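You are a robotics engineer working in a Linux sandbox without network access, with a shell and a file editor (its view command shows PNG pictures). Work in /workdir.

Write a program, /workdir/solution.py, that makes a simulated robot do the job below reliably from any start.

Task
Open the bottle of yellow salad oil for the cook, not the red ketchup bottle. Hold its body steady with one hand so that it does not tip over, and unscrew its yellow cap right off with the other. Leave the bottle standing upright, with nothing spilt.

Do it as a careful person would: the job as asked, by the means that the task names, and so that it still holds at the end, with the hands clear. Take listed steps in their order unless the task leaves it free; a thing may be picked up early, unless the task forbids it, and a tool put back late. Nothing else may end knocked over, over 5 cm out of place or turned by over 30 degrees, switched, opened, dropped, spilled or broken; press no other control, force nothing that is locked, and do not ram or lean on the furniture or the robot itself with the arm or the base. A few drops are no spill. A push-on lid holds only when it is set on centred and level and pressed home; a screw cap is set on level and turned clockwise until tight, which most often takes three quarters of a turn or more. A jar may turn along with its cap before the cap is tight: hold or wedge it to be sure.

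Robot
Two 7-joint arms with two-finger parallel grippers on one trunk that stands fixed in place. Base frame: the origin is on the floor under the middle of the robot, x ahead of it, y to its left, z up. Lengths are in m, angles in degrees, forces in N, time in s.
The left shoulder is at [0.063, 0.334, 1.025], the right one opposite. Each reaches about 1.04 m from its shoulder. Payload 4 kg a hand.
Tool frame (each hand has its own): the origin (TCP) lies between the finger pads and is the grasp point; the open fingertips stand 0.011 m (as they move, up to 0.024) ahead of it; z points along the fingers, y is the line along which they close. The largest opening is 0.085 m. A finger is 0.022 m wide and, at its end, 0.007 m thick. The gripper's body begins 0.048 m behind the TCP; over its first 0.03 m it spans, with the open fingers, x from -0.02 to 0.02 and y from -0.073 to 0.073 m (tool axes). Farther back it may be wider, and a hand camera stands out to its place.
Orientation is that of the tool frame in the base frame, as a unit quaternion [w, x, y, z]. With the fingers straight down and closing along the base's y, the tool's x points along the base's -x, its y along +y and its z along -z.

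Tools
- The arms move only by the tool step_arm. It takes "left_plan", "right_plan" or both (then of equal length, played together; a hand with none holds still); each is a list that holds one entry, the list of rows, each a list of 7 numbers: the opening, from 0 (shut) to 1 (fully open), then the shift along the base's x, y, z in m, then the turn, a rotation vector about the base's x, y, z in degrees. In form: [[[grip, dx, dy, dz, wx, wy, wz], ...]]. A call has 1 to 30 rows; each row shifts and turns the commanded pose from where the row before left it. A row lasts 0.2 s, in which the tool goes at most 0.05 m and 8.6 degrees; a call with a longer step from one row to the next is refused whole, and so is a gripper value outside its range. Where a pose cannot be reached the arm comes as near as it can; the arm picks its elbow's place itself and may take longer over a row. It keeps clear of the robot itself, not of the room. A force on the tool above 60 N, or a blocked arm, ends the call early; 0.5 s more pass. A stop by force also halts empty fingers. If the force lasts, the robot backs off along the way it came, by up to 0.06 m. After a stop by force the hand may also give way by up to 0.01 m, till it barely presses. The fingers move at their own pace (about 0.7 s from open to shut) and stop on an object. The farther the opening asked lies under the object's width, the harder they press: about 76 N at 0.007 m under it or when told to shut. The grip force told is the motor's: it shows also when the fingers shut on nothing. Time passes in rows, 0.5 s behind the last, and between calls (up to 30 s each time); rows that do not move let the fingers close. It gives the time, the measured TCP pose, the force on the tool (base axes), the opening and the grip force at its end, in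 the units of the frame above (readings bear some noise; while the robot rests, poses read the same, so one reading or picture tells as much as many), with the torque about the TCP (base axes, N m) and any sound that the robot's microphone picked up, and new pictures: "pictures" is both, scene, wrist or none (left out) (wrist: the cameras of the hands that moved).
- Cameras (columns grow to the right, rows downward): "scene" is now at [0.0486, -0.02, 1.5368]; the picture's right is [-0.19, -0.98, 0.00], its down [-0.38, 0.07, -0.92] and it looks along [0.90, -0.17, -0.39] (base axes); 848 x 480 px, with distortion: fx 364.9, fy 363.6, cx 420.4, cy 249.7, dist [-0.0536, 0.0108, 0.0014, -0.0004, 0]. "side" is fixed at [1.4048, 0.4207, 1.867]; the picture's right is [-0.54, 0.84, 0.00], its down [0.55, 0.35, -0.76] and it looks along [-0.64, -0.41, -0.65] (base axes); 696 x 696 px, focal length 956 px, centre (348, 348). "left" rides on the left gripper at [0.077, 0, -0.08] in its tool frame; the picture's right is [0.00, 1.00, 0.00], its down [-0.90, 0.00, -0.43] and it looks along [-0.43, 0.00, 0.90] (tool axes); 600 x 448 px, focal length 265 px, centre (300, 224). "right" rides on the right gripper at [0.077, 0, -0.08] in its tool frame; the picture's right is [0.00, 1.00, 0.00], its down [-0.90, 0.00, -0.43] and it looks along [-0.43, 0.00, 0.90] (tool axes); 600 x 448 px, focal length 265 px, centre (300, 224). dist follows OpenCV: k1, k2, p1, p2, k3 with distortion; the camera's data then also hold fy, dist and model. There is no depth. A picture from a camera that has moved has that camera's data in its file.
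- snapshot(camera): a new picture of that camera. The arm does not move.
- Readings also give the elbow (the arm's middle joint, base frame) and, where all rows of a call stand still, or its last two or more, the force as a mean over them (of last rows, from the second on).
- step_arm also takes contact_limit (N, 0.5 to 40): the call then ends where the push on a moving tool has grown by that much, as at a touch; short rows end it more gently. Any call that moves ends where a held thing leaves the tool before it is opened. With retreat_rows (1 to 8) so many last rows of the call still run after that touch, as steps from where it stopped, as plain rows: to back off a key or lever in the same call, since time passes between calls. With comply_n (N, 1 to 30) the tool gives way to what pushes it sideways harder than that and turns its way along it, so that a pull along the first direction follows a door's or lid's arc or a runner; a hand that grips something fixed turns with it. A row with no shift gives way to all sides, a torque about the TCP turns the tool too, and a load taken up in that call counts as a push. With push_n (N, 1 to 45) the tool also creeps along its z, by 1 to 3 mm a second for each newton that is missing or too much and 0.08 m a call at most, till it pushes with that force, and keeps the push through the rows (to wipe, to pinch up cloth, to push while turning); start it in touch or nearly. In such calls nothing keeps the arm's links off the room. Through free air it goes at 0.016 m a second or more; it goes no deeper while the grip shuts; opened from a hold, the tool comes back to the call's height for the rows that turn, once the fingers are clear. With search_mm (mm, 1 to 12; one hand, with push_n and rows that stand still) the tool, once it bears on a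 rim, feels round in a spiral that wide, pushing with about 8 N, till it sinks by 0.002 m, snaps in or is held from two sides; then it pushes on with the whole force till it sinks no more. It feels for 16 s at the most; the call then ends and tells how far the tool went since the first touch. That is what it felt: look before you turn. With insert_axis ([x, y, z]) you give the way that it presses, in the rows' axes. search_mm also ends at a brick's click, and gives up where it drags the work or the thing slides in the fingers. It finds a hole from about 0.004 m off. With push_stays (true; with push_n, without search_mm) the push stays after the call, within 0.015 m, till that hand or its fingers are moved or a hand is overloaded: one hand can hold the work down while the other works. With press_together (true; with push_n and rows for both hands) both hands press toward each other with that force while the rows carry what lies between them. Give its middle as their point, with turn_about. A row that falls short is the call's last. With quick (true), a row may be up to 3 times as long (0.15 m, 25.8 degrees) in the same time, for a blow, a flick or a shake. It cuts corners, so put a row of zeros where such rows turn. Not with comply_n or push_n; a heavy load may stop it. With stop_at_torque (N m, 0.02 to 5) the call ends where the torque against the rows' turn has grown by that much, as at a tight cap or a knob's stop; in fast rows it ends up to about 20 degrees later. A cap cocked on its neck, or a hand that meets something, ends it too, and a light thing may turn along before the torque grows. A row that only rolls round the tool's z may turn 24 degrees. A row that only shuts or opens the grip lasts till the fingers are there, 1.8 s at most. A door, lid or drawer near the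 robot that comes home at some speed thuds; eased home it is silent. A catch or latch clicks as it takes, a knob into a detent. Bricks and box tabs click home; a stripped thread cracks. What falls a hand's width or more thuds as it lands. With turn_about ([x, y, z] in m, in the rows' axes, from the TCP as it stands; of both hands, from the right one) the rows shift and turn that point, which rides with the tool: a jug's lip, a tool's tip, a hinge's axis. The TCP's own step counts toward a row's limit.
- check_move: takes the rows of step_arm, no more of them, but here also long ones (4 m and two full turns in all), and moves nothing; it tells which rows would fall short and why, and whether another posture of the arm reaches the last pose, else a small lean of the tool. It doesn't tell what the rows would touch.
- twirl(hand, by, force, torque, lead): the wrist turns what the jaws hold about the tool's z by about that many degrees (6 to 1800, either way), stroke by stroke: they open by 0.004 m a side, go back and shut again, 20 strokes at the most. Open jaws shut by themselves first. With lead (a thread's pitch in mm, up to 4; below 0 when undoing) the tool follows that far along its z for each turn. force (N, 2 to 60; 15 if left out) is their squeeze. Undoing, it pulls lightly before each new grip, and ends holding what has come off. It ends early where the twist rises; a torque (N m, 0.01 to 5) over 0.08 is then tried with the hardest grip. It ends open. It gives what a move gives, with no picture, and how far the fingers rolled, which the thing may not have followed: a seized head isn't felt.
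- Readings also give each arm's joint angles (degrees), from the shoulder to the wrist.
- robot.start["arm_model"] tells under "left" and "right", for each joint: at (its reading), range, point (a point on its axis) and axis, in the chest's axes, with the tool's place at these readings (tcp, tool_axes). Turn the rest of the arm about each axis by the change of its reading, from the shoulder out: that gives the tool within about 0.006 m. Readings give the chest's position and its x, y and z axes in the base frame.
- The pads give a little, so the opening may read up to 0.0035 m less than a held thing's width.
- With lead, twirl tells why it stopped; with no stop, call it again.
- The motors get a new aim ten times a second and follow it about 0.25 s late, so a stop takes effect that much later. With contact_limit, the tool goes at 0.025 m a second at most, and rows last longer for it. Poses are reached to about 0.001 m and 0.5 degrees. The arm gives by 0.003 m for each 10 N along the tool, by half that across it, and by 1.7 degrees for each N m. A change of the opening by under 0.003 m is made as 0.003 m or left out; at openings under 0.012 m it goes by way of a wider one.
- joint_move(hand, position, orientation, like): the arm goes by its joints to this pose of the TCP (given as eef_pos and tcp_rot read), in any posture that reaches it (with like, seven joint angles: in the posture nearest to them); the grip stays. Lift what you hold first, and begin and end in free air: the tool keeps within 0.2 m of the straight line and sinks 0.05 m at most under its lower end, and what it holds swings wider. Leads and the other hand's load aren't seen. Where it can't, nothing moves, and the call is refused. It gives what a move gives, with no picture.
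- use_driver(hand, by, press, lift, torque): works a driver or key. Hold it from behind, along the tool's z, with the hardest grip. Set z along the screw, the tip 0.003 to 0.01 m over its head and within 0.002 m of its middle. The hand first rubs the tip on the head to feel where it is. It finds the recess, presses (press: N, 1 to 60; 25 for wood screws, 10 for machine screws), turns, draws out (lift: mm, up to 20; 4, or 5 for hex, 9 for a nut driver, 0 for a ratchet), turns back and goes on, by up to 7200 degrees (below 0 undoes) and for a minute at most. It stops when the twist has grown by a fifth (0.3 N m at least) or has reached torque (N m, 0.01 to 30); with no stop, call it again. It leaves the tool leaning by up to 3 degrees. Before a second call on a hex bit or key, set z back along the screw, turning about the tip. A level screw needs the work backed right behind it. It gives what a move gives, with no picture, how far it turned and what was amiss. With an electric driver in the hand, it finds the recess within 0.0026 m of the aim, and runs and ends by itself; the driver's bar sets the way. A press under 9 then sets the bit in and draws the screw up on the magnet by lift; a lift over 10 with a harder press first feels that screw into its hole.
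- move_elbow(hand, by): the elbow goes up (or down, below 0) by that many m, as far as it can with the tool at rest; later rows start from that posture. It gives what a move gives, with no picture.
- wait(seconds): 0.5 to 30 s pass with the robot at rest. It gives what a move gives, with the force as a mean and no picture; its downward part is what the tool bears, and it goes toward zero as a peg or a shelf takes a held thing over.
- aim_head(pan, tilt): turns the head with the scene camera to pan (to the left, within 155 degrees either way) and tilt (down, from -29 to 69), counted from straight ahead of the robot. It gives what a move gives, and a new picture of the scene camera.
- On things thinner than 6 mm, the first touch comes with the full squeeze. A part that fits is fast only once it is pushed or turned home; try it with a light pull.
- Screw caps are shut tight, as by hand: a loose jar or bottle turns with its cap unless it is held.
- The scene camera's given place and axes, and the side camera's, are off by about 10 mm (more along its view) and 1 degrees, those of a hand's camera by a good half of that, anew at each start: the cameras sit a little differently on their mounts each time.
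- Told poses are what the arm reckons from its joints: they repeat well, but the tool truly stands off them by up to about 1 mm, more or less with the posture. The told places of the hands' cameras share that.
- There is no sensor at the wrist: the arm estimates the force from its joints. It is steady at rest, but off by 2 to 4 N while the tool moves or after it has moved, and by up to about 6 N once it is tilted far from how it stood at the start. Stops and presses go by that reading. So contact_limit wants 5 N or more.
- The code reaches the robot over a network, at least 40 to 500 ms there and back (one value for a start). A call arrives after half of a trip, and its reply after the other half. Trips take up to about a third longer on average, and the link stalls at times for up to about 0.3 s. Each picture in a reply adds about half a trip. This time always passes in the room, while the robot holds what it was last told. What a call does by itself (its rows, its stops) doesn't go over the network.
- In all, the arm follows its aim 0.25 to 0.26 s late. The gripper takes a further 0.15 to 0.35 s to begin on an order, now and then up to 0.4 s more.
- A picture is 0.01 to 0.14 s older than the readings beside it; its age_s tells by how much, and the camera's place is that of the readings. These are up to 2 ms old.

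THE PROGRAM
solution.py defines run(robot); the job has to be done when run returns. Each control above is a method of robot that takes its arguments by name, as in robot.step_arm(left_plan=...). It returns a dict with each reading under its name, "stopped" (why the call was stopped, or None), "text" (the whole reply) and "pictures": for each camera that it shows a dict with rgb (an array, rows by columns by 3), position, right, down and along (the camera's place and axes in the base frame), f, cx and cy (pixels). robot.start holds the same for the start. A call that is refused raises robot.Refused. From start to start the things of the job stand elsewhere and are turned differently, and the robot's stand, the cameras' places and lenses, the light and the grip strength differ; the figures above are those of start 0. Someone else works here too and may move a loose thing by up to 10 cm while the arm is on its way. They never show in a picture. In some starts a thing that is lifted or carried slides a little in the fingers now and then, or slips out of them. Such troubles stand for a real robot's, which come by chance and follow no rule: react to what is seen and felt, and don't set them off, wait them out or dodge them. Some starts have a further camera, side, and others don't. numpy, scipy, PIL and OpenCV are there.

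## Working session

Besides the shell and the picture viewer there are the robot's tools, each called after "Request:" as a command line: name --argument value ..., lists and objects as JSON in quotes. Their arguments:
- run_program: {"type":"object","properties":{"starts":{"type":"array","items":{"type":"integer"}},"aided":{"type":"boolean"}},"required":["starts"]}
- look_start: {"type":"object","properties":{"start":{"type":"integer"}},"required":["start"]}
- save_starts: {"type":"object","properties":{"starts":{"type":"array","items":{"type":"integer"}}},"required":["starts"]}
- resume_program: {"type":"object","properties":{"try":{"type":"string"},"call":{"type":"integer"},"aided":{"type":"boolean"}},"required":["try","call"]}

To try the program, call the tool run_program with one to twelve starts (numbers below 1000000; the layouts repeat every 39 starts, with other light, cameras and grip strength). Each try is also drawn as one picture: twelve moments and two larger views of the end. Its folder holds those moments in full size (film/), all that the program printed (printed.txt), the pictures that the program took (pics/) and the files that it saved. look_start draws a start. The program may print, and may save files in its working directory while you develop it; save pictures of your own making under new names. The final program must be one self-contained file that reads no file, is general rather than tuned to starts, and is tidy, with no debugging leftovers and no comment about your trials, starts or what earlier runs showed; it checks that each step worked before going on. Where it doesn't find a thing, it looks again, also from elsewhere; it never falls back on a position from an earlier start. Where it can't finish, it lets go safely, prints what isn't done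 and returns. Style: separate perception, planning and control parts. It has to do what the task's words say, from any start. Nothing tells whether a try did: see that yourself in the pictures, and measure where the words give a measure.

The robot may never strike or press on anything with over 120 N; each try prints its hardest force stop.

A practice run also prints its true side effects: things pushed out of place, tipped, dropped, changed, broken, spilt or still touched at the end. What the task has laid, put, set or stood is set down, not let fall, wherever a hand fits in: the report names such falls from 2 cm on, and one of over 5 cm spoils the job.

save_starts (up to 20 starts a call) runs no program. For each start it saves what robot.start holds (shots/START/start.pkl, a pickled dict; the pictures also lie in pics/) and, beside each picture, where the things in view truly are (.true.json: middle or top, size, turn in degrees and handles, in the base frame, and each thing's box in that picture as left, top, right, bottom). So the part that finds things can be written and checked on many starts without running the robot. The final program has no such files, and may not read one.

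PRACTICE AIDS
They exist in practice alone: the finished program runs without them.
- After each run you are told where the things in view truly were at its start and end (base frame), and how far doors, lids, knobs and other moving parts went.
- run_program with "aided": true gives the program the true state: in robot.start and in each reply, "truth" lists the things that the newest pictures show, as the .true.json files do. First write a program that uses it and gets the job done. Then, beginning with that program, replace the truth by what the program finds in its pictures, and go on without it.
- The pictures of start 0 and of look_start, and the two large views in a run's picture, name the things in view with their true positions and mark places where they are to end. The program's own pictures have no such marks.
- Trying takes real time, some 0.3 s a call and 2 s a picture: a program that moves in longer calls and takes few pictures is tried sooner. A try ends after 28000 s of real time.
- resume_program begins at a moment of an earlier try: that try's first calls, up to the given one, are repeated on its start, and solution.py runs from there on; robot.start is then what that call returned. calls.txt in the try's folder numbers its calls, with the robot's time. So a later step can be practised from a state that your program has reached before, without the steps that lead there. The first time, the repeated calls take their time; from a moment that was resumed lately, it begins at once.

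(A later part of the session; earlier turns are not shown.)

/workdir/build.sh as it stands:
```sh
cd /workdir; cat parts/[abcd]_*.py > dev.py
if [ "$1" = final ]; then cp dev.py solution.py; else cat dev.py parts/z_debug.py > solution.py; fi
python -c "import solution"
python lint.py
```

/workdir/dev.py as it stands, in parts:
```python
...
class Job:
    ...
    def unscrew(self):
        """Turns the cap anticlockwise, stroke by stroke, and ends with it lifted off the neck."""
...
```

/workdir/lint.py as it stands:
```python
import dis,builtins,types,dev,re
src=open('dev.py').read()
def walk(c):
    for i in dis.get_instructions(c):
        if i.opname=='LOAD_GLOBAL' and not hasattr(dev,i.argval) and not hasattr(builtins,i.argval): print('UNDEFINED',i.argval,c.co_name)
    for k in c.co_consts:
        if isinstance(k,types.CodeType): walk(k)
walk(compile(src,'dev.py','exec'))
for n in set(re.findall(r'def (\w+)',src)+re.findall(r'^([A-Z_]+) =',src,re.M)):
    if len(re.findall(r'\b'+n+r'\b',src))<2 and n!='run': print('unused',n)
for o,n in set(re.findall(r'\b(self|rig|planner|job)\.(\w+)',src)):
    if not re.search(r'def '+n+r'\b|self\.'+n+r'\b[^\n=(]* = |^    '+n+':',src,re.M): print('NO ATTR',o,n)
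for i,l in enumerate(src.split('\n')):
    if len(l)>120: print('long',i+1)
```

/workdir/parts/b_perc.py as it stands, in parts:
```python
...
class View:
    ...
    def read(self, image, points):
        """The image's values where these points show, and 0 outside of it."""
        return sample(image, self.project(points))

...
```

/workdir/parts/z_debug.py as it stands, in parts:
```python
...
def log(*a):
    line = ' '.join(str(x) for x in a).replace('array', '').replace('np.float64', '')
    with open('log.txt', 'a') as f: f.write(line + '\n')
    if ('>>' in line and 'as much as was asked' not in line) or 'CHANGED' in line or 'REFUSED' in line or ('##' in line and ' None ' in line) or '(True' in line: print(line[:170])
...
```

Request:
run_program --starts '[104,105,106,107,108,109,110,111,112,113,114,115]'

```text
start 104: the program ran to its end; ended at 121 s after 69 calls; force stops 0; side effects: none; picture: runs/011_start104/film.png
truly, at the start (base frame, m): salad oil bottle middle [0.783, -0.051, 0.979], turned -166.0 degrees
truly, at the end (base frame, m): salad oil bottle middle [0.784, -0.051, 0.979], turned -166.0 degrees; lid middle [0.779, -0.232, 0.888], turned 108.0 degrees; lid middle [1.001, 0.121, 1.073], turned -92.0 degrees
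The oil bottle stands open.

start 105: the program ran to its end; ended at 131 s after 75 calls; force stops 0; side effects: none; picture: runs/011_start105/film.png
truly, at the start (base frame, m): salad oil bottle middle [0.731, -0.226, 0.979], turned 46.0 degrees; lid middle [0.731, -0.226, 1.073], turned 46.0 degrees
truly, at the end (base frame, m): salad oil bottle middle [0.732, -0.227, 0.979], turned 47.0 degrees; lid middle [0.87, 0.19, 1.073], turned -90.0 degrees; lid middle [0.731, -0.411, 0.888], turned -45.0 degrees
The oil bottle stands open.

start 106: the program ran to its end; ended at 124 s after 75 calls; force stops 0; side effects: none; picture: runs/011_start106/film.png
truly, at the start (base frame, m): salad oil bottle middle [0.698, -0.058, 0.979], turned 69.0 degrees; lid middle [0.698, -0.058, 1.073], turned 69.0 degrees
truly, at the end (base frame, m): salad oil bottle middle [0.699, -0.057, 0.979], turned 70.0 degrees; lid middle [0.704, -0.237, 0.888], turned -20.0 degrees
The oil bottle stands open.

start 107: the program ran to its end; ended at 122 s after 75 calls; force stops 0; side effects: none; picture: runs/011_start107/film.png
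truly, at the start (base frame, m): salad oil bottle middle [0.703, 0.003, 0.979], turned 6.0 degrees; lid middle [0.703, 0.003, 1.073], turned 6.0 degrees; lid middle [0.733, 0.244, 1.073], turned -88.0 degrees
truly, at the end (base frame, m): salad oil bottle middle [0.704, 0.004, 0.979], turned 6.0 degrees; lid middle [0.733, 0.244, 1.073], turned -88.0 degrees; ketchup bottle middle [0.733, 0.244, 0.979], turned -88.0 degrees; lid middle [0.702, -0.178, 0.888], turned -93.0 degrees
truly, parts that move: wire egg cutter wire frame turns from 0 (shut) to 100 (open) degrees: -0 at the start, -0 to -0 on the way, -0 at the end
The oil bottle stands open.

start 108: the program ran to its end; ended at 159 s after 87 calls; force stops 0; side effects: none; picture: runs/011_start108/film.png
truly, at the start (base frame, m): salad oil bottle middle [0.974, -0.079, 0.979], turned 102.0 degrees
truly, at the end (base frame, m): salad oil bottle middle [0.975, -0.079, 0.979], turned 101.0 degrees; lid middle [1.015, 0.171, 1.073], turned -95.0 degrees; ketchup bottle middle [1.015, 0.171, 0.979], turned -95.0 degrees; lid middle [0.976, -0.262, 0.888], turned -4.0 degrees
The oil bottle stands open.

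start 109: the program ran to its end; ended at 144 s after 87 calls; force stops 0; side effects: none; picture: runs/011_start109/film.png
truly, at the start (base frame, m): salad oil bottle middle [0.994, -0.045, 0.979], turned -71.0 degrees
truly, at the end (base frame, m): salad oil bottle middle [0.995, -0.045, 0.979], turned -74.0 degrees; lid middle [1.122, 0.146, 1.073], turned -96.0 degrees; lid middle [0.992, -0.225, 0.888], turned -176.0 degrees; ketchup bottle middle [1.122, 0.146, 0.979], turned -96.0 degrees
The oil bottle stands open.

start 110: the program ran to its end; ended at 135 s after 69 calls; force stops 0; side effects: none; picture: runs/011_start110/film.png
truly, at the start (base frame, m): salad oil bottle middle [0.746, 0.015, 0.979], turned -31.0 degrees; lid middle [0.746, 0.015, 1.073], turned -31.0 degrees
truly, at the end (base frame, m): salad oil bottle middle [0.747, 0.014, 0.979], turned -34.0 degrees; lid middle [0.786, -0.164, 0.888], turned -140.0 degrees
The oil bottle stands open.

start 111: the program ran to its end; ended at 140 s after 83 calls; force stops 0; side effects: none; picture: runs/011_start111/film.png
truly, at the start (base frame, m): salad oil bottle middle [0.633, 0.004, 0.979], turned -91.0 degrees; lid middle [0.633, 0.004, 1.073], turned -91.0 degrees; lid middle [0.69, -0.086, 1.073], turned 92.0 degrees; ketchup bottle middle [0.69, -0.086, 0.979], turned 92.0 degrees
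truly, at the end (base frame, m): salad oil bottle middle [0.633, 0.002, 0.979], turned -93.0 degrees; lid middle [0.69, -0.086, 1.073], turned 92.0 degrees; ketchup bottle middle [0.69, -0.086, 0.979], turned 92.0 degrees; lid middle [0.635, 0.184, 0.888], turned -177.0 degrees
The oil bottle stands open.

start 112: the program ran to its end; ended at 144 s after 75 calls; force stops 0; side effects: none; picture: runs/011_start112/film.png
truly, at the start (base frame, m): salad oil bottle middle [0.745, -0.184, 0.979], turned 25.0 degrees
truly, at the end (base frame, m): salad oil bottle middle [0.745, -0.186, 0.979], turned 23.0 degrees; lid middle [0.734, -0.362, 0.888], turned -69.0 degrees; lid middle [0.936, 0.183, 1.073], turned -93.0 degrees
The oil bottle stands open.

start 113: the program ran to its end; ended at 127 s after 75 calls; force stops 0; side effects: none; picture: runs/011_start113/film.png
truly, at the start (base frame, m): salad oil bottle middle [0.73, 0.305, 0.979], turned 167.0 degrees; lid middle [0.73, 0.305, 1.073], turned 167.0 degrees
truly, at the end (base frame, m): salad oil bottle middle [0.731, 0.305, 0.979], turned 165.0 degrees; lid middle [0.728, 0.485, 0.888], turned 99.0 degrees; lid middle [0.902, 0.485, 1.073], turned -84.0 degrees
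The oil bottle stands open.

start 114: the program ran to its end; ended at 151 s after 67 calls; force stops 0; side effects: none; picture: runs/011_start114/film.png
truly, at the start (base frame, m): salad oil bottle middle [0.69, 0.154, 0.979], turned -177.0 degrees; lid middle [0.69, 0.154, 1.073], turned -177.0 degrees
truly, at the end (base frame, m): salad oil bottle middle [0.69, 0.155, 0.979], turned -177.0 degrees; lid middle [0.683, 0.302, 0.888], turned 79.0 degrees; lid middle [0.87, 0.334, 1.073], turned -84.0 degrees
The oil bottle stands open.

start 115: the program ran to its end; ended at 130 s after 75 calls; force stops 0; side effects: none; picture: runs/011_start115/film.png
truly, at the start (base frame, m): salad oil bottle middle [0.742, -0.399, 0.979], turned 118.0 degrees; lid middle [0.742, -0.399, 1.073], turned 118.0 degrees
truly, at the end (base frame, m): salad oil bottle middle [0.743, -0.399, 0.979], turned 118.0 degrees; lid middle [0.79, -0.224, 0.888], turned 16.0 degrees; lid middle [0.942, 0.034, 1.073], turned -92.0 degrees; clear round tub middle [0.843, -0.574, 0.946], turned -92.0 degrees
The oil bottle stands open.
```

Request:
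run_program --starts '[1201,2302,3403,4504,15605,26706,37807,148908,259009,360110,471211,982312]'

```text
start 1201: the program ran to its end; ended at 172 s after 111 calls; force stops 0; side effects: none; picture: runs/012_start1201/film.png
truly, at the start (base frame, m): salad oil bottle middle [0.994, -0.045, 0.979], turned -71.0 degrees
truly, at the end (base frame, m): salad oil bottle middle [0.995, -0.044, 0.979], turned -72.0 degrees; lid middle [1.122, 0.146, 1.073], turned -96.0 degrees; lid middle [0.983, -0.22, 0.888], turned -173.0 degrees; ketchup bottle middle [1.122, 0.146, 0.979], turned -96.0 degrees
The oil bottle stands open.

start 2302: the program ran to its end; ended at 124 s after 67 calls; force stops 0; side effects: none; picture: runs/012_start2302/film.png
truly, at the start (base frame, m): salad oil bottle middle [0.913, -0.213, 0.979], turned -85.0 degrees
truly, at the end (base frame, m): salad oil bottle middle [0.914, -0.214, 0.979], turned -85.0 degrees; lid middle [0.953, 0.117, 1.073], turned -87.0 degrees; ketchup bottle middle [0.953, 0.117, 0.979], turned -87.0 degrees; clear round tub middle [0.906, -0.446, 0.946], turned -87.0 degrees
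    >> stopped in row 15 (right hand): the held thing left the tool; the commanded pose is now the measured one
The cap has slipped out of the fingers.
The oil bottle stands open.

start 3403: the program ran to its end; ended at 147 s after 75 calls; force stops 0; side effects: none; picture: runs/012_start3403/film.png
truly, at the start (base frame, m): salad oil bottle middle [0.78, -0.184, 0.979], turned -123.0 degrees
truly, at the end (base frame, m): salad oil bottle middle [0.781, -0.187, 0.979], turned -126.0 degrees; lid middle [0.927, 0.11, 1.073], turned -90.0 degrees; lid middle [0.729, -0.335, 0.888], turned 145.0 degrees; ketchup bottle middle [0.927, 0.11, 0.979], turned -90.0 degrees
The oil bottle stands open.

start 4504: the program ran to its end; ended at 153 s after 87 calls; force stops 0; side effects: none; picture: runs/012_start4504/film.png
truly, at the start (base frame, m): salad oil bottle middle [0.904, 0.149, 0.979], turned -132.0 degrees
truly, at the end (base frame, m): salad oil bottle middle [0.903, 0.149, 0.979], turned -126.0 degrees; lid middle [0.748, 0.332, 1.073], turned -86.0 degrees; ketchup bottle middle [0.748, 0.332, 0.979], turned -86.0 degrees; lid middle [0.907, 0.027, 0.888], turned 120.0 degrees
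The oil bottle stands open.

start 15605: the program ran to its end; ended at 124 s after 69 calls; force stops 0; side effects: none; picture: runs/012_start15605/film.png
truly, at the start (base frame, m): salad oil bottle middle [0.723, -0.214, 0.979], turned -129.0 degrees; lid middle [0.723, -0.214, 1.073], turned -129.0 degrees
truly, at the end (base frame, m): salad oil bottle middle [0.723, -0.215, 0.979], turned -132.0 degrees; lid middle [0.723, -0.393, 0.888], turned 138.0 degrees; lid middle [0.957, 0.102, 1.073], turned -88.0 degrees
The oil bottle stands open.

start 26706: the program ran to its end; ended at 153 s after 87 calls; force stops 0; side effects: none; picture: runs/012_start26706/film.png
truly, at the start (base frame, m): salad oil bottle middle [0.974, -0.079, 0.979], turned 102.0 degrees
truly, at the end (base frame, m): salad oil bottle middle [0.975, -0.08, 0.979], turned 101.0 degrees; lid middle [1.015, 0.171, 1.073], turned -95.0 degrees; ketchup bottle middle [1.015, 0.171, 0.979], turned -95.0 degrees; lid middle [0.974, -0.262, 0.888], turned -4.0 degrees
The oil bottle stands open.

start 37807: the program ran to its end; ended at 135 s after 75 calls; force stops 0; side effects: none; picture: runs/012_start37807/film.png
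truly, at the start (base frame, m): salad oil bottle middle [0.735, -0.369, 0.979], turned 73.0 degrees; lid middle [0.735, -0.369, 1.073], turned 73.0 degrees
truly, at the end (base frame, m): salad oil bottle middle [0.736, -0.37, 0.979], turned 72.0 degrees; lid middle [0.775, -0.19, 0.888], turned -24.0 degrees
The oil bottle stands open.

start 148908: the program ran to its end; ended at 127 s after 69 calls; force stops 0; side effects: none; picture: runs/012_start148908/film.png
truly, at the start (base frame, m): salad oil bottle middle [0.904, -0.034, 0.979], turned 171.0 degrees
truly, at the end (base frame, m): salad oil bottle middle [0.905, -0.035, 0.979], turned 171.0 degrees; lid middle [0.898, -0.187, 0.888], turned 77.0 degrees
The oil bottle stands open.

start 259009: the program ran to its end; ended at 122 s after 75 calls; force stops 0; side effects: none; picture: runs/012_start259009/film.png
truly, at the start (base frame, m): salad oil bottle middle [0.78, -0.184, 0.979], turned -123.0 degrees
truly, at the end (base frame, m): salad oil bottle middle [0.781, -0.185, 0.979], turned -124.0 degrees; lid middle [0.927, 0.11, 1.073], turned -90.0 degrees; lid middle [0.733, -0.336, 0.888], turned 144.0 degrees; ketchup bottle middle [0.927, 0.11, 0.979], turned -90.0 degrees
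The oil bottle stands open.

start 360110: the program ran to its end; ended at 118 s after 69 calls; force stops 0; side effects: none; picture: runs/012_start360110/film.png
truly, at the start (base frame, m): salad oil bottle middle [0.784, -0.037, 0.979], turned -144.0 degrees
truly, at the end (base frame, m): salad oil bottle middle [0.785, -0.038, 0.979], turned -146.0 degrees; lid middle [0.793, -0.182, 0.888], turned 145.0 degrees
The oil bottle stands open.

start 471211: the program ran to its end; ended at 140 s after 69 calls; force stops 0; side effects: none; picture: runs/012_start471211/film.png
truly, at the start (base frame, m): salad oil bottle middle [0.807, -0.038, 0.979], turned 167.0 degrees
truly, at the end (base frame, m): salad oil bottle middle [0.807, -0.04, 0.979], turned 167.0 degrees; lid middle [0.81, -0.217, 0.888], turned 83.0 degrees
The oil bottle stands open.

start 982312: the program ran to its end; ended at 141 s after 87 calls; force stops 0; side effects: none; picture: runs/012_start982312/film.png
truly, at the start (base frame, m): salad oil bottle middle [0.904, 0.149, 0.979], turned -132.0 degrees; lid middle [0.748, 0.332, 1.073], turned -86.0 degrees; ketchup bottle middle [0.748, 0.332, 0.979], turned -86.0 degrees
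truly, at the end (base frame, m): salad oil bottle middle [0.905, 0.152, 0.979], turned -128.0 degrees; lid middle [0.748, 0.332, 1.073], turned -86.0 degrees; ketchup bottle middle [0.748, 0.332, 0.979], turned -86.0 degrees; lid middle [0.905, 0.019, 0.888], turned 119.0 degrees
The oil bottle stands open.
```

```bash
cd /workdir; grep -vE "snapshot|track_cap|revise" runs/011_start114/log.txt | cut -c1-150 | head -32
```

```text
  ## spot_bottle [0.6896 0.1512 1.0722] 0.0s
7.0 swing_to<take_up r [0.5463, 0.0112, 1.2228] F[0.4, -0.8, -1.1] Tz0.21 o0.0852 g0.0 q[ 34   6   6  88 -21  39  27] | z1.1891 F[0.8, 0.8, 0.2] o0.08
15.2 swing_to<take_up l [0.5006, 0.2186, 1.2224] F[0.6, 0.5, -1.0] Tz-0.1 o0.0852 g0.1 q[  8 -13   0 106 -14  39  18] | z1.2225 F[1.1, -0.2, -0.8] o0.
   aim_head {'pan': 13.031759158578245, 'tilt': 37.7740660489912} head_view<head_view_of []
  ## find_mount_error [-0.0007  0.0007  0.0041 -0.0016  0.0034 -0.0023] 0.3s
  ## find_mount_error [ 0.0019  0.0061 -0.0064 -0.0004 -0.0037 -0.0004] 0.3s
  ## read_scene (([0.6877, 0.1541, 1.0734]), ([0.8677, 0.3341, 0.8804]), ([ 0.8977, -0.3859,  0.8804])) 1.7s
  ## hold ('right', 1.7, [[0.562, 0.056, 1.128, 38.031, 28.8], [0.61, 0.093, 0.954, 38.031, 8.0], [0.686, 0.153, 0.941, 38.031, 8.0]]) 1.1s
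23.5 grip_body<take_hold r [0.5548, 0.0329, 1.1758] F[0.9, -0.6, -1.8] Tz0.16 o0.0852 g0.1 q[ 36   8   4  99 -24  19  28] | z1.2225 F[0.7, 0.5, -1.4] 
25.9 grip_body<take_hold r [0.5616, 0.0565, 1.1284] F[0.0, 0.8, -0.9] Tz-0.23 o0.0852 g0.1 q[ 31  13  -7 108 -29  -2  30] | z1.2225 F[0.3, 0.3, -1.2] 
28.3 grip_body<take_hold r [0.578, 0.069, 1.0711] F[-0.1, -0.4, -0.9] Tz-0.07 o0.0852 g0.2 q[ 21  23 -21 115 -13 -26  18] | z1.2225 F[0.6, 0.3, -1.4] 
30.7 grip_body<take_hold r [0.5932, 0.0812, 1.0133] F[0.2, -0.7, -1.3] Tz0.04 o0.0852 g0.1 q[ 21  36 -22 119  -6 -49  16] | z1.2226 F[0.5, 0.3, -1.4] 
33.5 grip_body<take_hold r [0.6102, 0.0936, 0.9547] F[1.2, 0.7, -2.1] Tz-0.13 o0.0852 g0.0 q[ 23  51 -20 118   0 -68  16] | z1.2225 F[0.6, 0.4, -1.8] 
36.2 grip_body<take_hold r [0.6482, 0.1238, 0.9479] F[-0.1, 0.0, -1.2] Tz-0.08 o0.0852 g0.2 q[ 24  54 -19 108   0 -62  16] | z1.2225 F[0.5, 0.6, -2.1]
38.8 grip_body<take_hold r [0.6867, 0.1539, 0.9411] F[0.0, -0.5, -0.3] Tz-0.05 o0.0852 g0.0 q[ 25  57 -19  98   0 -55  16] | z1.2225 F[0.4, 0.7, -2.1]
42.3 set_opening<grip_body r [0.6866, 0.153, 0.9418] F[-0.7, -1.7, 0.9] Tz0.12 o0.0595 g59.7 q[ 25  57 -19  98   0 -55  16] | z1.2225 F[0.4, 0.7, -2.2
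45.8 reach_cap<unscrew l [0.6422, 0.1674, 1.1267] F[2.9, 2.2, -0.7] Tz-0.46 o0.0852 g0.1 q[ 14   9  -1 105  -2  12   3] | z0.9418 F[-0.9, -1.3, 2.4] o
48.5 set_opening<reach_cap l [0.6417, 0.1675, 1.1272] F[3.2, 1.4, -1.9] Tz-0.3 o0.0545 g0.0 q[ 14   9  -1 105  -2  11   3] | z0.9418 F[-0.3, -1.0, 1.5
  ## reach_cap ((-15.904602036591385), (44.095397963408615), (36.0)) 0.2s
50.6 unscrew<open_bottle l [0.6841, 0.1568, 1.0799] F[2.6, 1.7, -0.3] Tz-0.37 o0.0545 g0.1 q[ 14  18  -2 103  -3   5   4] | z0.9418 F[-0.1, -1.1, 2.8]
52.9 set_opening<unscrew l [0.6839, 0.1568, 1.0797] F[1.7, 1.8, 0.1] Tz-0.24 o0.0331 g62.3 q[ 14  18  -2 104  -3   5   4] | z0.9418 F[0.3, -1.3, 2.9] 
56.8 unscrew<open_bottle l [0.6848, 0.1511, 1.0811] F[3.2, 1.2, 2.7] Tz-0.18 o0.0331 g62.4 q[ 68  53  71  68  -2  59 -66] | z0.9419 F[0.7, -0.5, 3.0] 
58.6 cap_comes_off<unscrew l [0.6857, 0.151, 1.0831] F[3.3, 0.8, -8.7] Tz-0.07 o0.0331 g62.6 q[ 68  53  71  68  -2  59 -65] | z0.9439 F[1.5, 0.0, 4.2]
59.8 cap_comes_off<unscrew l [0.6855, 0.1511, 1.0809] F[2.3, 0.0, -3.1] Tz-0.04 o0.0331 g62.6 q[ 68  53  71  68  -2  59 -65] | z0.9418 F[2.4, 0.8, 3.2
61.4 set_opening<unscrew l [0.6855, 0.1509, 1.0799] F[2.3, 0.6, -0.7] Tz-0.01 o0.0535 g0.0 q[ 68  53  71  68  -2  58 -66] | z0.9418 F[2.2, 0.2, 2.6] o
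65.4 unscrew<open_bottle l [0.6841, 0.1575, 1.0812] F[1.9, 1.2, -2.7] Tz-0.11 o0.0535 g0.1 q[ 13  18  -3 104   6   5  -5] | z0.9416 F[1.9, -0.8, 4.1] 
67.4 set_opening<unscrew l [0.6839, 0.1571, 1.0808] F[2.4, 1.5, -1.9] Tz-0.16 o0.0329 g62.4 q[ 13  18  -3 104   6   5  -5] | z0.9416 F[1.4, -0.5, 3.1]
71.2 unscrew<open_bottle l [0.6851, 0.1512, 1.082] F[3.2, 1.0, 3.2] Tz-0.11 o0.0329 g62.4 q[ 67  51  66  68   5  59 -70] | z0.9417 F[0.5, 0.1, 3.1] o0
73.0 cap_comes_off<unscrew l [0.6858, 0.1508, 1.084] F[2.8, -0.3, -8.5] Tz-0.13 o0.0329 g62.4 q[ 67  51  66  68   5  59 -69] | z0.944 F[1.4, -0.1, 3.5
74.2 cap_comes_off<unscrew l [0.6856, 0.1509, 1.082] F[2.3, -0.3, -4.4] Tz-0.11 o0.0329 g62.7 q[ 67  51  66  68   5  59 -70] | z0.9419 F[2.0, 0.2, 1.6
76.1 set_opening<unscrew l [0.6854, 0.1509, 1.0808] F[1.9, -0.8, -2.4] Tz0.16 o0.0545 g0.1 q[ 67  51  66  68   5  59 -70] | z0.9418 F[3.2, -0.9, 2.1] 
80.1 unscrew<open_bottle l [0.6844, 0.1572, 1.0823] F[1.9, 1.5, -2.1] Tz-0.42 o0.0545 g0.2 q[ 11  18  -5 103  12   5 -11] | z0.942 F[1.7, -0.5, 1.3] o
```

View /workdir/runs/012_start2302/film.png

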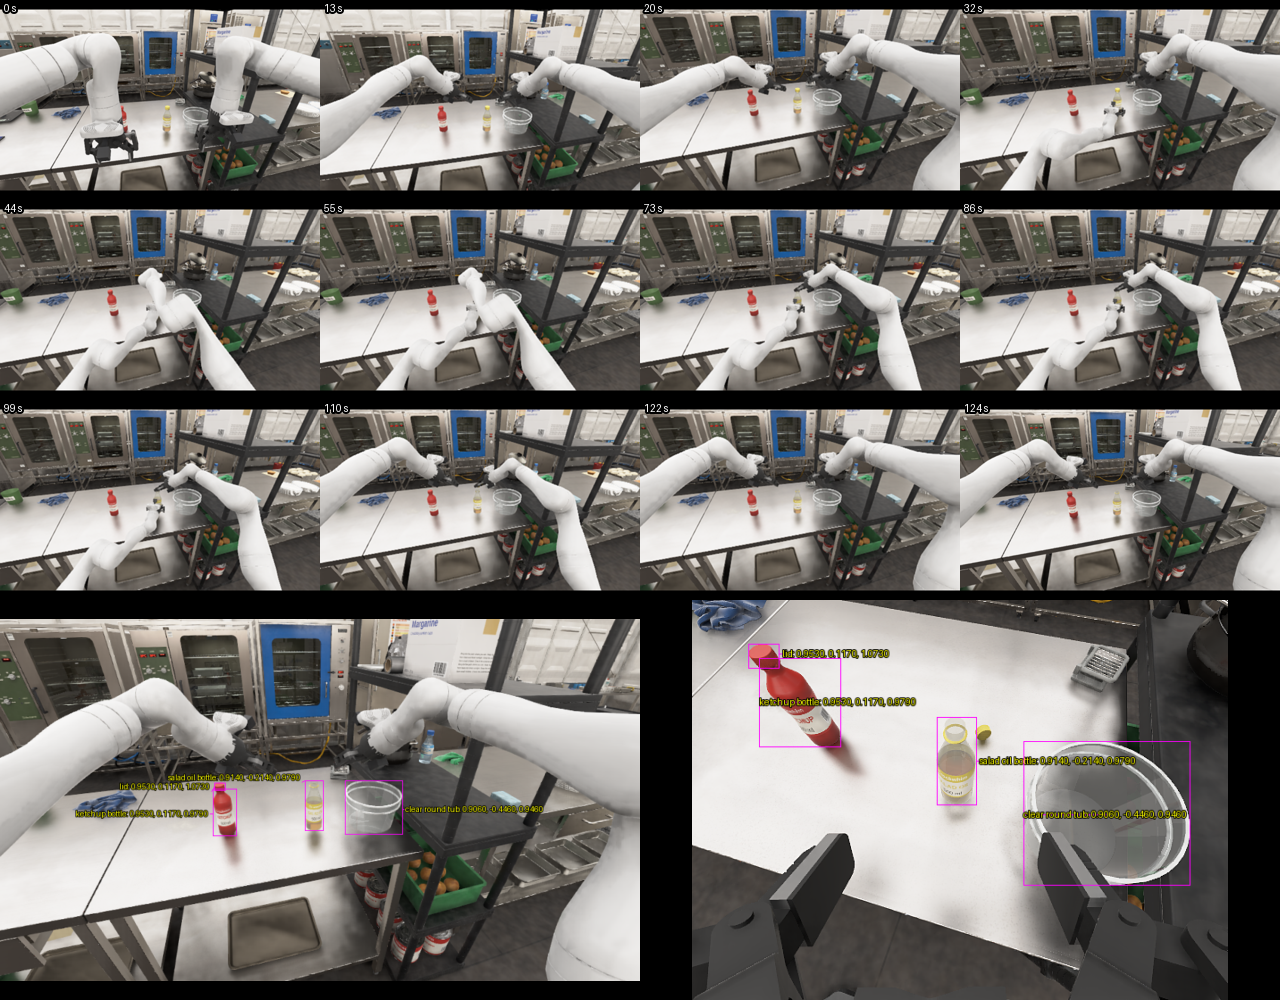

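```bash
cd /workdir && tail -22 runs/012_start2302/log.txt | head -8| cut -c1-170; cat > summ.py <<'E'
import re,sys,glob
for f in sorted(sum([glob.glob(f'runs/{p}_*/log.txt') for p in sys.argv[1:]],[])):
    t=open(f).read(); n=int(f.split('start')[1].split('/')[0])
    h=re.findall(r"## hold \('(.).*?', ([\d.]+)",t); r=re.findall(r"## reach_cap \(\((.*?)\), \((.*?)\), \((.*?)\)",t)
    d=re.findall(r"## set_down \('.*?', ([\d.]+)",t); q=re.findall(r"## retreat \('.*?', ([\d.]+)",t)
    F=max(sum(float(x)**2 for x in m.split(','))**.5 for m in re.findall(r"F\[(.*?)\]",t))
    print(n,'L%d'%(n%39),h,[(round(float(b)-float(a)),round(float(c))) for a,b,c in r],'down',*d,'ret',*q,'F%.0f'%F)
E
python summ.py 010 011 012
```

```text
95.4 set_opening<unscrew r [0.909, -0.2119, 1.083] F[1.6, 1.1, 1.0] Tz-0.03 o0.0331 g78.4 q[ 29  55  35  39   6  47 -44] | z0.9401 F[-0.4, 0.3, -0.9] o0.0593 
98.8 unscrew<open_bottle r [0.9093, -0.2184, 1.0833] F[1.3, 1.2, 1.6] Tz0.29 o0.0331 g78.4 q[-13  57 -34  38  -7  46  45] | z0.9401 F[-1.2, 0.8, -1.2] o0.0593 
100.4 cap_comes_off<unscrew r [0.9095, -0.218, 1.0892] F[2.1, 0.2, -0.9] Tz0.4 o0.0331 g78.4 q[-13  56 -34  37  -6  47  44] | z0.9401 F[-0.2, 1.3, -1.0] o0.0593 
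101.9 cap_comes_off<unscrew r [0.9099, -0.2186, 1.1132] F[2.2, -1.8, -0.8] Tz0.47 o0.0331 g78.1 q[-12  56 -33  32  -6  51  43] | z0.9401 F[0.0, 0.8, -1.2] o0.0593 
  ## set_down ('right', 10030.7, [[0.907, -0.035, 1.113, 7.573, 36.0], [0.907, -0.035, 0.901, 7.573, 36.0]]) 0.1s
104.2 set_opening<withdraw l [0.9113, -0.2131, 0.94] F[0.4, 0.4, 2.1] Tz0.13 o0.0852 g0.1 q[ 36  81  -1  30 -48 -18  46] | z1.1131 F[2.3, -1.8, -0.9] o0.0331 
106.3 withdraw<plan_set_down l [0.824, -0.1755, 0.9539] F[0.2, -0.2, 3.2] Tz0.21 o0.0852 g0.1 q[ 36  65  -7  66 -27 -38  26] | z1.113 F[2.2, -2.0, -0.5] o0.0331 
  ## retreat ('left', 0.0, [[0.776, -0.102, 1.089, -34.026, 24.0], [0.729, -0.028, 1.223, -45.201, 40.0]]) 0.0s
101 L23 [('l', '1.4')] [(60, 36)] down 1.8 ret 0.0 0.0 F11
102 L24 [('l', '5.3')] [(48, 44)] down 5.0 ret 0.1 0.1 F9
81 L3 [('r', '10.7')] [(36, 44)] down 7.8 ret 0.0 0.0 F9
104 L26 [('l', '1.4')] [(60, 36)] down 1.8 ret 0.0 0.0 F8
105 L27 [('l', '2.0')] [(48, 36)] down 2.7 ret 0.5 0.0 F8
106 L28 [('l', '5.4')] [(48, 44)] down 1.9 ret 0.0 0.6 F12
107 L29 [('l', '5.4')] [(48, 44)] down 2.3 ret 0.0 0.1 F9
108 L30 [('l', '4.1')] [(36, 30)] down 2.4 ret 0.0 0.0 F7
109 L31 [('l', '8.9')] [(36, 24)] down 3.6 ret 0.0 0.0 F6
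110 L32 [('r', '2.1')] [(60, 30)] down 70.7 3.5 ret 23.4 67.0 F8
111 L33 [('r', '6.4')] [(36, 44)] down 1.8 ret 0.0 0.1 F8
112 L34 [('l', '2.0')] [(48, 36)] down 1.8 ret 0.1 0.0 F7
113 L35 [('r', '1.9')] [(48, 36)] down 2.6 ret 0.1 0.0 F11
114 L36 [('r', '1.7')] [(60, 36)] down 1.6 ret 0.0 0.0 F9
115 L37 [('l', '3.3')] [(48, 44)] down 5.6 ret 0.3 0.0 F7
1201 L31 [('l', '9.5')] [(24, 24)] down 2.1 ret 0.0 0.0 F8
148908 L6 [('l', '1.8')] [(60, 36)] down 1.7 ret 0.0 0.0 F7
15605 L5 [('l', '2.0')] [(60, 36)] down 4.0 ret 0.0 0.0 F9
2302 L1 [('l', '1.4')] [(60, 36)] down 10030.7 1.8 ret 0.0 0.0 F8
259009 L10 [('l', '1.9')] [(48, 36)] down 3.5 ret 0.0 0.0 F7
26706 L30 [('l', '4.2')] [(36, 30)] down 2.7 ret 0.0 0.0 F7
3403 L10 [('l', '1.9')] [(48, 36)] down 3.3 ret 0.0 0.0 F9
360110 L23 [('l', '1.4')] [(60, 36)] down 2.2 ret 0.0 0.0 F10
37807 L16 [('l', '3.2')] [(48, 44)] down 5.5 ret 0.3 0.0 F9
4504 L19 [('r', '6.0')] [(36, 36)] down 34.0 0.9 ret 6.3 0.0 F7
471211 L13 [('l', '1.4')] [(60, 36)] down 1.8 ret 0.0 0.0 F8
982312 L19 [('r', '5.9')] [(36, 36)] down 40.2 1.0 ret 18.2 0.0 F8
```

```bash
cd /workdir && tail -14 runs/012_start2302/calls.txt; tail -14 runs/012_start2302/log.txt | head -4 | cut -c1-170; cat > solution.py <<'E'
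import numpy as np
from scipy.spatial.transform import Rotation as R
def run(robot):
    def go(rows):
        r=robot.step_arm(right_plan=[rows],pictures='wrist')
        p=np.array(r['right_eef_pos']); A=R.from_quat(r['right_tcp_rot'],scalar_first=True).as_matrix()
        print(r['t'],p,r['right_opening'],r['right_grasp_force'],[((A.T@(np.array(t['centre'])-p)*1000).round(),t['tilt']) for t in r['truth'] if t['name']=='lid' and np.linalg.norm(t['centre']-p)<.15],(r['stopped'] or '')[:20])
        return r['stopped']
    go([[0,0,0,0,0,0,0]])
    for i in range(2): go([[0,0,.025,0,0,0,-3]]*2)
    for i in range(4):
        if go([[0,0,0,-.023,0,0,0]]*2): break
E
```

```text
54 100.4 s step_arm
55 101.9 s step_arm
56 104.2 s step_arm
57 106.3 s step_arm
58 109.8 s step_arm
59 113.8 s step_arm
60 116.0 s step_arm
61 117.9 s step_arm
62 118.8 s step_arm
63 121.9 s step_arm
64 122.0 s snapshot
65 122.3 s snapshot
66 122.5 s snapshot
67 123.8 s aim_head
109.8 withdraw<plan_set_down l [0.7301, -0.027, 1.221] F[-1.0, 1.4, 0.5] Tz0.19 o0.0852 g0.2 q[ 17  33  -8  49 -17  52  28] | z1.113 F[2.0, -2.2, -0.9] o0.0331 
  ## set_down ('right', 1.8, [[0.908, -0.067, 1.113, 37.573, 36.0], [0.908, -0.067, 0.901, 37.573, 36.0]]) 0.1s
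113.8 set_cap_down<open_bottle r [0.9071, -0.0673, 0.9253] F[2.8, -1.8, 1.2] Tz0.59 o0.0221 g0.0 q[ -2  65 -32  51  -3  20  40] | z1.2223 F[-0.7, 1.9, 0.7] o0.0852 STOP s
    >> stopped in row 15 (right hand): the held thing left the tool; the commanded pose is now the measured one
```

Request:
resume_program --try "012_start2302" --call 58 --aided true

```text
start 2302: the program ran to its end; ended at 118 s after 7 calls; force stops 0; side effects: oil bottle/cap is still touched; oil bottle is still touched; picture: runs/013_start2302/film.png
truly, at the start (base frame, m): salad oil bottle middle [0.913, -0.213, 0.979], turned -85.0 degrees
truly, at the end (base frame, m): salad oil bottle middle [0.918, -0.217, 0.98], turned -85.0 degrees; lid middle [0.912, -0.117, 0.924], turned -156.0 degrees; ketchup bottle middle [0.953, 0.117, 0.979], turned -87.0 degrees; lid middle [0.953, 0.117, 1.073], turned -87.0 degrees; clear round tub middle [0.906, -0.446, 0.946], turned -87.0 degrees
110.6 [ 0.9096 -0.2186  1.113 ] 0.0331 78.0 [(array([-2., -0.,  9.]), 0)] 
111.8 [ 0.9099 -0.1695  1.1128] 0.0331 78.3 [(array([-2., -0.,  9.]), 0)] 
113.0 [ 0.9097 -0.1188  1.1141] 0.0331 78.1 [(array([-2.,  0.,  7.]), 3)] 
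114.2 [ 0.9091 -0.1179  1.0673] 0.0331 77.8 [(array([-3., -0.,  7.]), 3)] 
115.3 [ 0.9097 -0.1191  1.0209] 0.0331 77.8 [(array([-2., -0.,  7.]), 3)] 
116.4 [ 0.9094 -0.118   0.9749] 0.0331 77.7 [(array([-2.,  0.,  8.]), 3)] 
117.5 [ 0.9094 -0.1178  0.9286] 0.0331 77.2 [(array([-2., -0.,  5.]), 5)]
```

```bash
cd /workdir && sh build.sh; grep -E "## (hold|reach|read)" runs/011_start110/log.txt; tail -22 runs/011_start110/log.txt | grep -v ">>" | cut -c1-135 | head -17; python - <<'E'
import json,glob,pickle,numpy as np,re
L={}
for n in range(39):
    T={}
    for f in glob.glob(f'shots/{n}/**/*.true.json',recursive=True):
        d=json.load(open(f)); d=d if isinstance(d,list) else d.get('things',d)
        for t in d: T[t['name']]=t['centre'][:2]
    L[n]=[T.get(k) for k in('salad oil bottle','ketchup bottle','clear round tub')]
def put(n,v):
    for i in range(3):
        if L[n%39][i] is None and v[i] is not None: L[n%39][i]=[round(float(x),3) for x in v[i][:2]]
for f in glob.glob('runs/*/log.txt'):
    m=re.search(r'## read_scene (.*) [\d.]+s',open(f).read())
    if m: put(int(f.split('start')[1].split('/')[0]),eval(m.group(1)))
for n,(st,sc) in pickle.load(open('scenes.pkl','rb')).items(): put(n,(sc['cap'],sc['ketchup'],sc['tub']))
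pickle.dump(L,open('layouts.pkl','wb')); print({n:v for n,v in L.items() if None in v})
E
nproc
```

```text
  ## read_scene (([0.7461, 0.0139, 1.0717]), ([0.9261, 0.4139, 0.8787]), ([ 0.9461, -0.4111,  0.8787])) 1.7s
  ## hold ('right', 2.1, [[0.605, -0.041, 1.093, 20.662, 24.0], [0.648, 0.002, 0.953, 7.026, 8.0], [0.744, 0.014, 0.939, 7.026, 8.0]]) 1.1s
  ## reach_cap ((-55.15344276196193), (4.8465572380380735), (30.0)) 0.2s
104.8 cap_comes_off<unscrew l [0.7407, 0.0124, 1.0881] F[0.7, -1.3, -1.1] Tz0.09 o0.0328 g83.0 q[  7  68 -93  76 -51 -94  97] | z0.9386
106.3 cap_comes_off<unscrew l [0.7409, 0.0122, 1.1124] F[0.9, -1.6, -0.6] Tz0.09 o0.0328 g82.9 q[  7  65 -94  73 -52 -93 100] | z0.9386
  ## set_down ('left', 70.7, [[0.78, 0.163, 1.112, 4.829, 30.0], [0.78, 0.163, 0.898, 4.829, 30.0]]) 0.1s
108.0 set_opening<withdraw r [0.7433, 0.0134, 0.9385] F[-0.3, -0.3, -0.1] Tz0.08 o0.0851 g0.1 q[ 61  61  36  99 -36 -44 -12] | z1.1117 
110.1 withdraw<plan_set_down r [0.6484, 0.0015, 0.9521] F[-1.0, -1.2, -2.3] Tz0.0 o0.0851 g0.0 q[ 71  55  36 115 -39 -52 -13] | z1.1117
  ## retreat ('right', 23.4, [[0.597, -0.07, 1.092, 16.556, 22.8], [0.545, -0.143, 1.232, 26.085, 37.6]]) 0.0s
114.8 withdraw<plan_set_down r [0.5436, -0.1425, 1.2319] F[-1.2, -0.3, -1.3] Tz-0.04 o0.0851 g0.0 q[140  10 138 101 -37  41  39] | z1.1
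  ## set_down ('left', 3.5, [[0.781, -0.162, 1.112, -40.171, 30.0], [0.781, -0.162, 0.898, -40.171, 30.0]]) 0.1s
119.5 set_cap_down<open_bottle l [0.7808, -0.1616, 0.9229] F[-1.5, -0.6, 1.7] Tz0.17 o0.0328 g82.7 q[  5  90 -98  68 -49 -48 135] | z1.
122.0 touch_down<set_cap_down l [0.7804, -0.1618, 0.9011] F[-0.9, -1.1, 2.7] Tz0.21 o0.0328 g83.0 q[  4  91 -96  68 -46 -46 132] | z1.2
123.3 set_opening<set_cap_down l [0.7805, -0.1617, 0.9013] F[-1.0, -1.6, 1.6] Tz0.32 o0.0543 g0.1 q[  5  91 -95  68 -48 -46 133] | z1.2
125.9 set_cap_down<open_bottle l [0.7816, -0.1616, 1.1117] F[0.1, -1.6, 0.8] Tz0.06 o0.0543 g0.1 q[  10   73 -104   53  -70  -57  151] 
127.4 set_opening<withdraw l [0.7816, -0.162, 1.1118] F[-0.4, -1.7, 1.0] Tz0.1 o0.0851 g0.1 q[  10   73 -104   53  -70  -57  151] | z1.
128.3 withdraw<open_bottle l [0.7816, -0.162, 1.1118] F[-0.3, -1.7, 0.8] Tz0.1 o0.0851 g0.1 q[  10   73 -104   53  -70  -57  151] | z1.
  ## retreat ('left', 67.0, [[0.701, -0.075, 1.211, -38.341, 39.0], [0.576, 0.116, 1.222, -31.021, 40.0]]) 0.0s
132.5 withdraw<open_bottle l [0.5764, 0.1166, 1.2223] F[-0.4, -1.2, 0.7] Tz0.01 o0.0851 g0.2 q[ -29   56 -127   91  -92  -86  135] | z1
   snapshot {'camera': 'left'} neck_is_open<open_bottle []
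{25: [[0.863, 0.159], [1.044, 0.169], None], 35: [[0.73, 0.305], [0.904, 0.485], None], 38: [[0.817, -0.005], None, None]}
2
```

```bash
cd /workdir && grep -E "^[0-9.]+ (unscrew|reach_cap)" runs/011_start110/log.txt | sed 's/.* q\[/[/; s/|.*//' | paste - - ; python - <<'E'
import re,glob,numpy as np
for f in sorted(glob.glob('runs/*/log.txt')):
    q=[np.array(m.split(),int) for m in re.findall(r"^[\d.]+ unscrew.* q\[(.*?)\]",open(f).read(),re.M)]
    d=np.abs(q[-1]-q[1]).max()
    if d>12: print(f,d,q[0],q[1],q[-2],q[-1])
E
```

```text
[  4  30  -3  81 -67  44  90] 	[  8  37  -2  78 -70  39  93] 
[  39   36    0   78 -108  -40   87] 	[ -19   82 -114   76  -89  -56  176] 
[  6  67 -91  76 -52 -92  96] 	[ -20   80 -113   76  -90  -54  176] 
[  6  66 -89  76 -54 -91  95] 	[ -19   82 -115   76  -88  -57  175] 
[  6  68 -93  77 -51 -93  97] 	[ -19   82 -116   76  -87  -57  175] 
[  6  68 -93  77 -50 -94  97] 	
runs/011_start110/log.txt 93 [  8  37  -2  78 -70  39  93] [  39   36    0   78 -108  -40   87] [ -19   82 -116   76  -87  -57  175] [  6  68 -93  77 -50 -94  97]
runs/011_start114/log.txt 22 [ 14  18  -2 103  -3   5   4] [ 68  53  71  68  -2  59 -66] [  9  18  -8 103  24   6 -23] [ 62  45  51  68  20  60 -79]
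```

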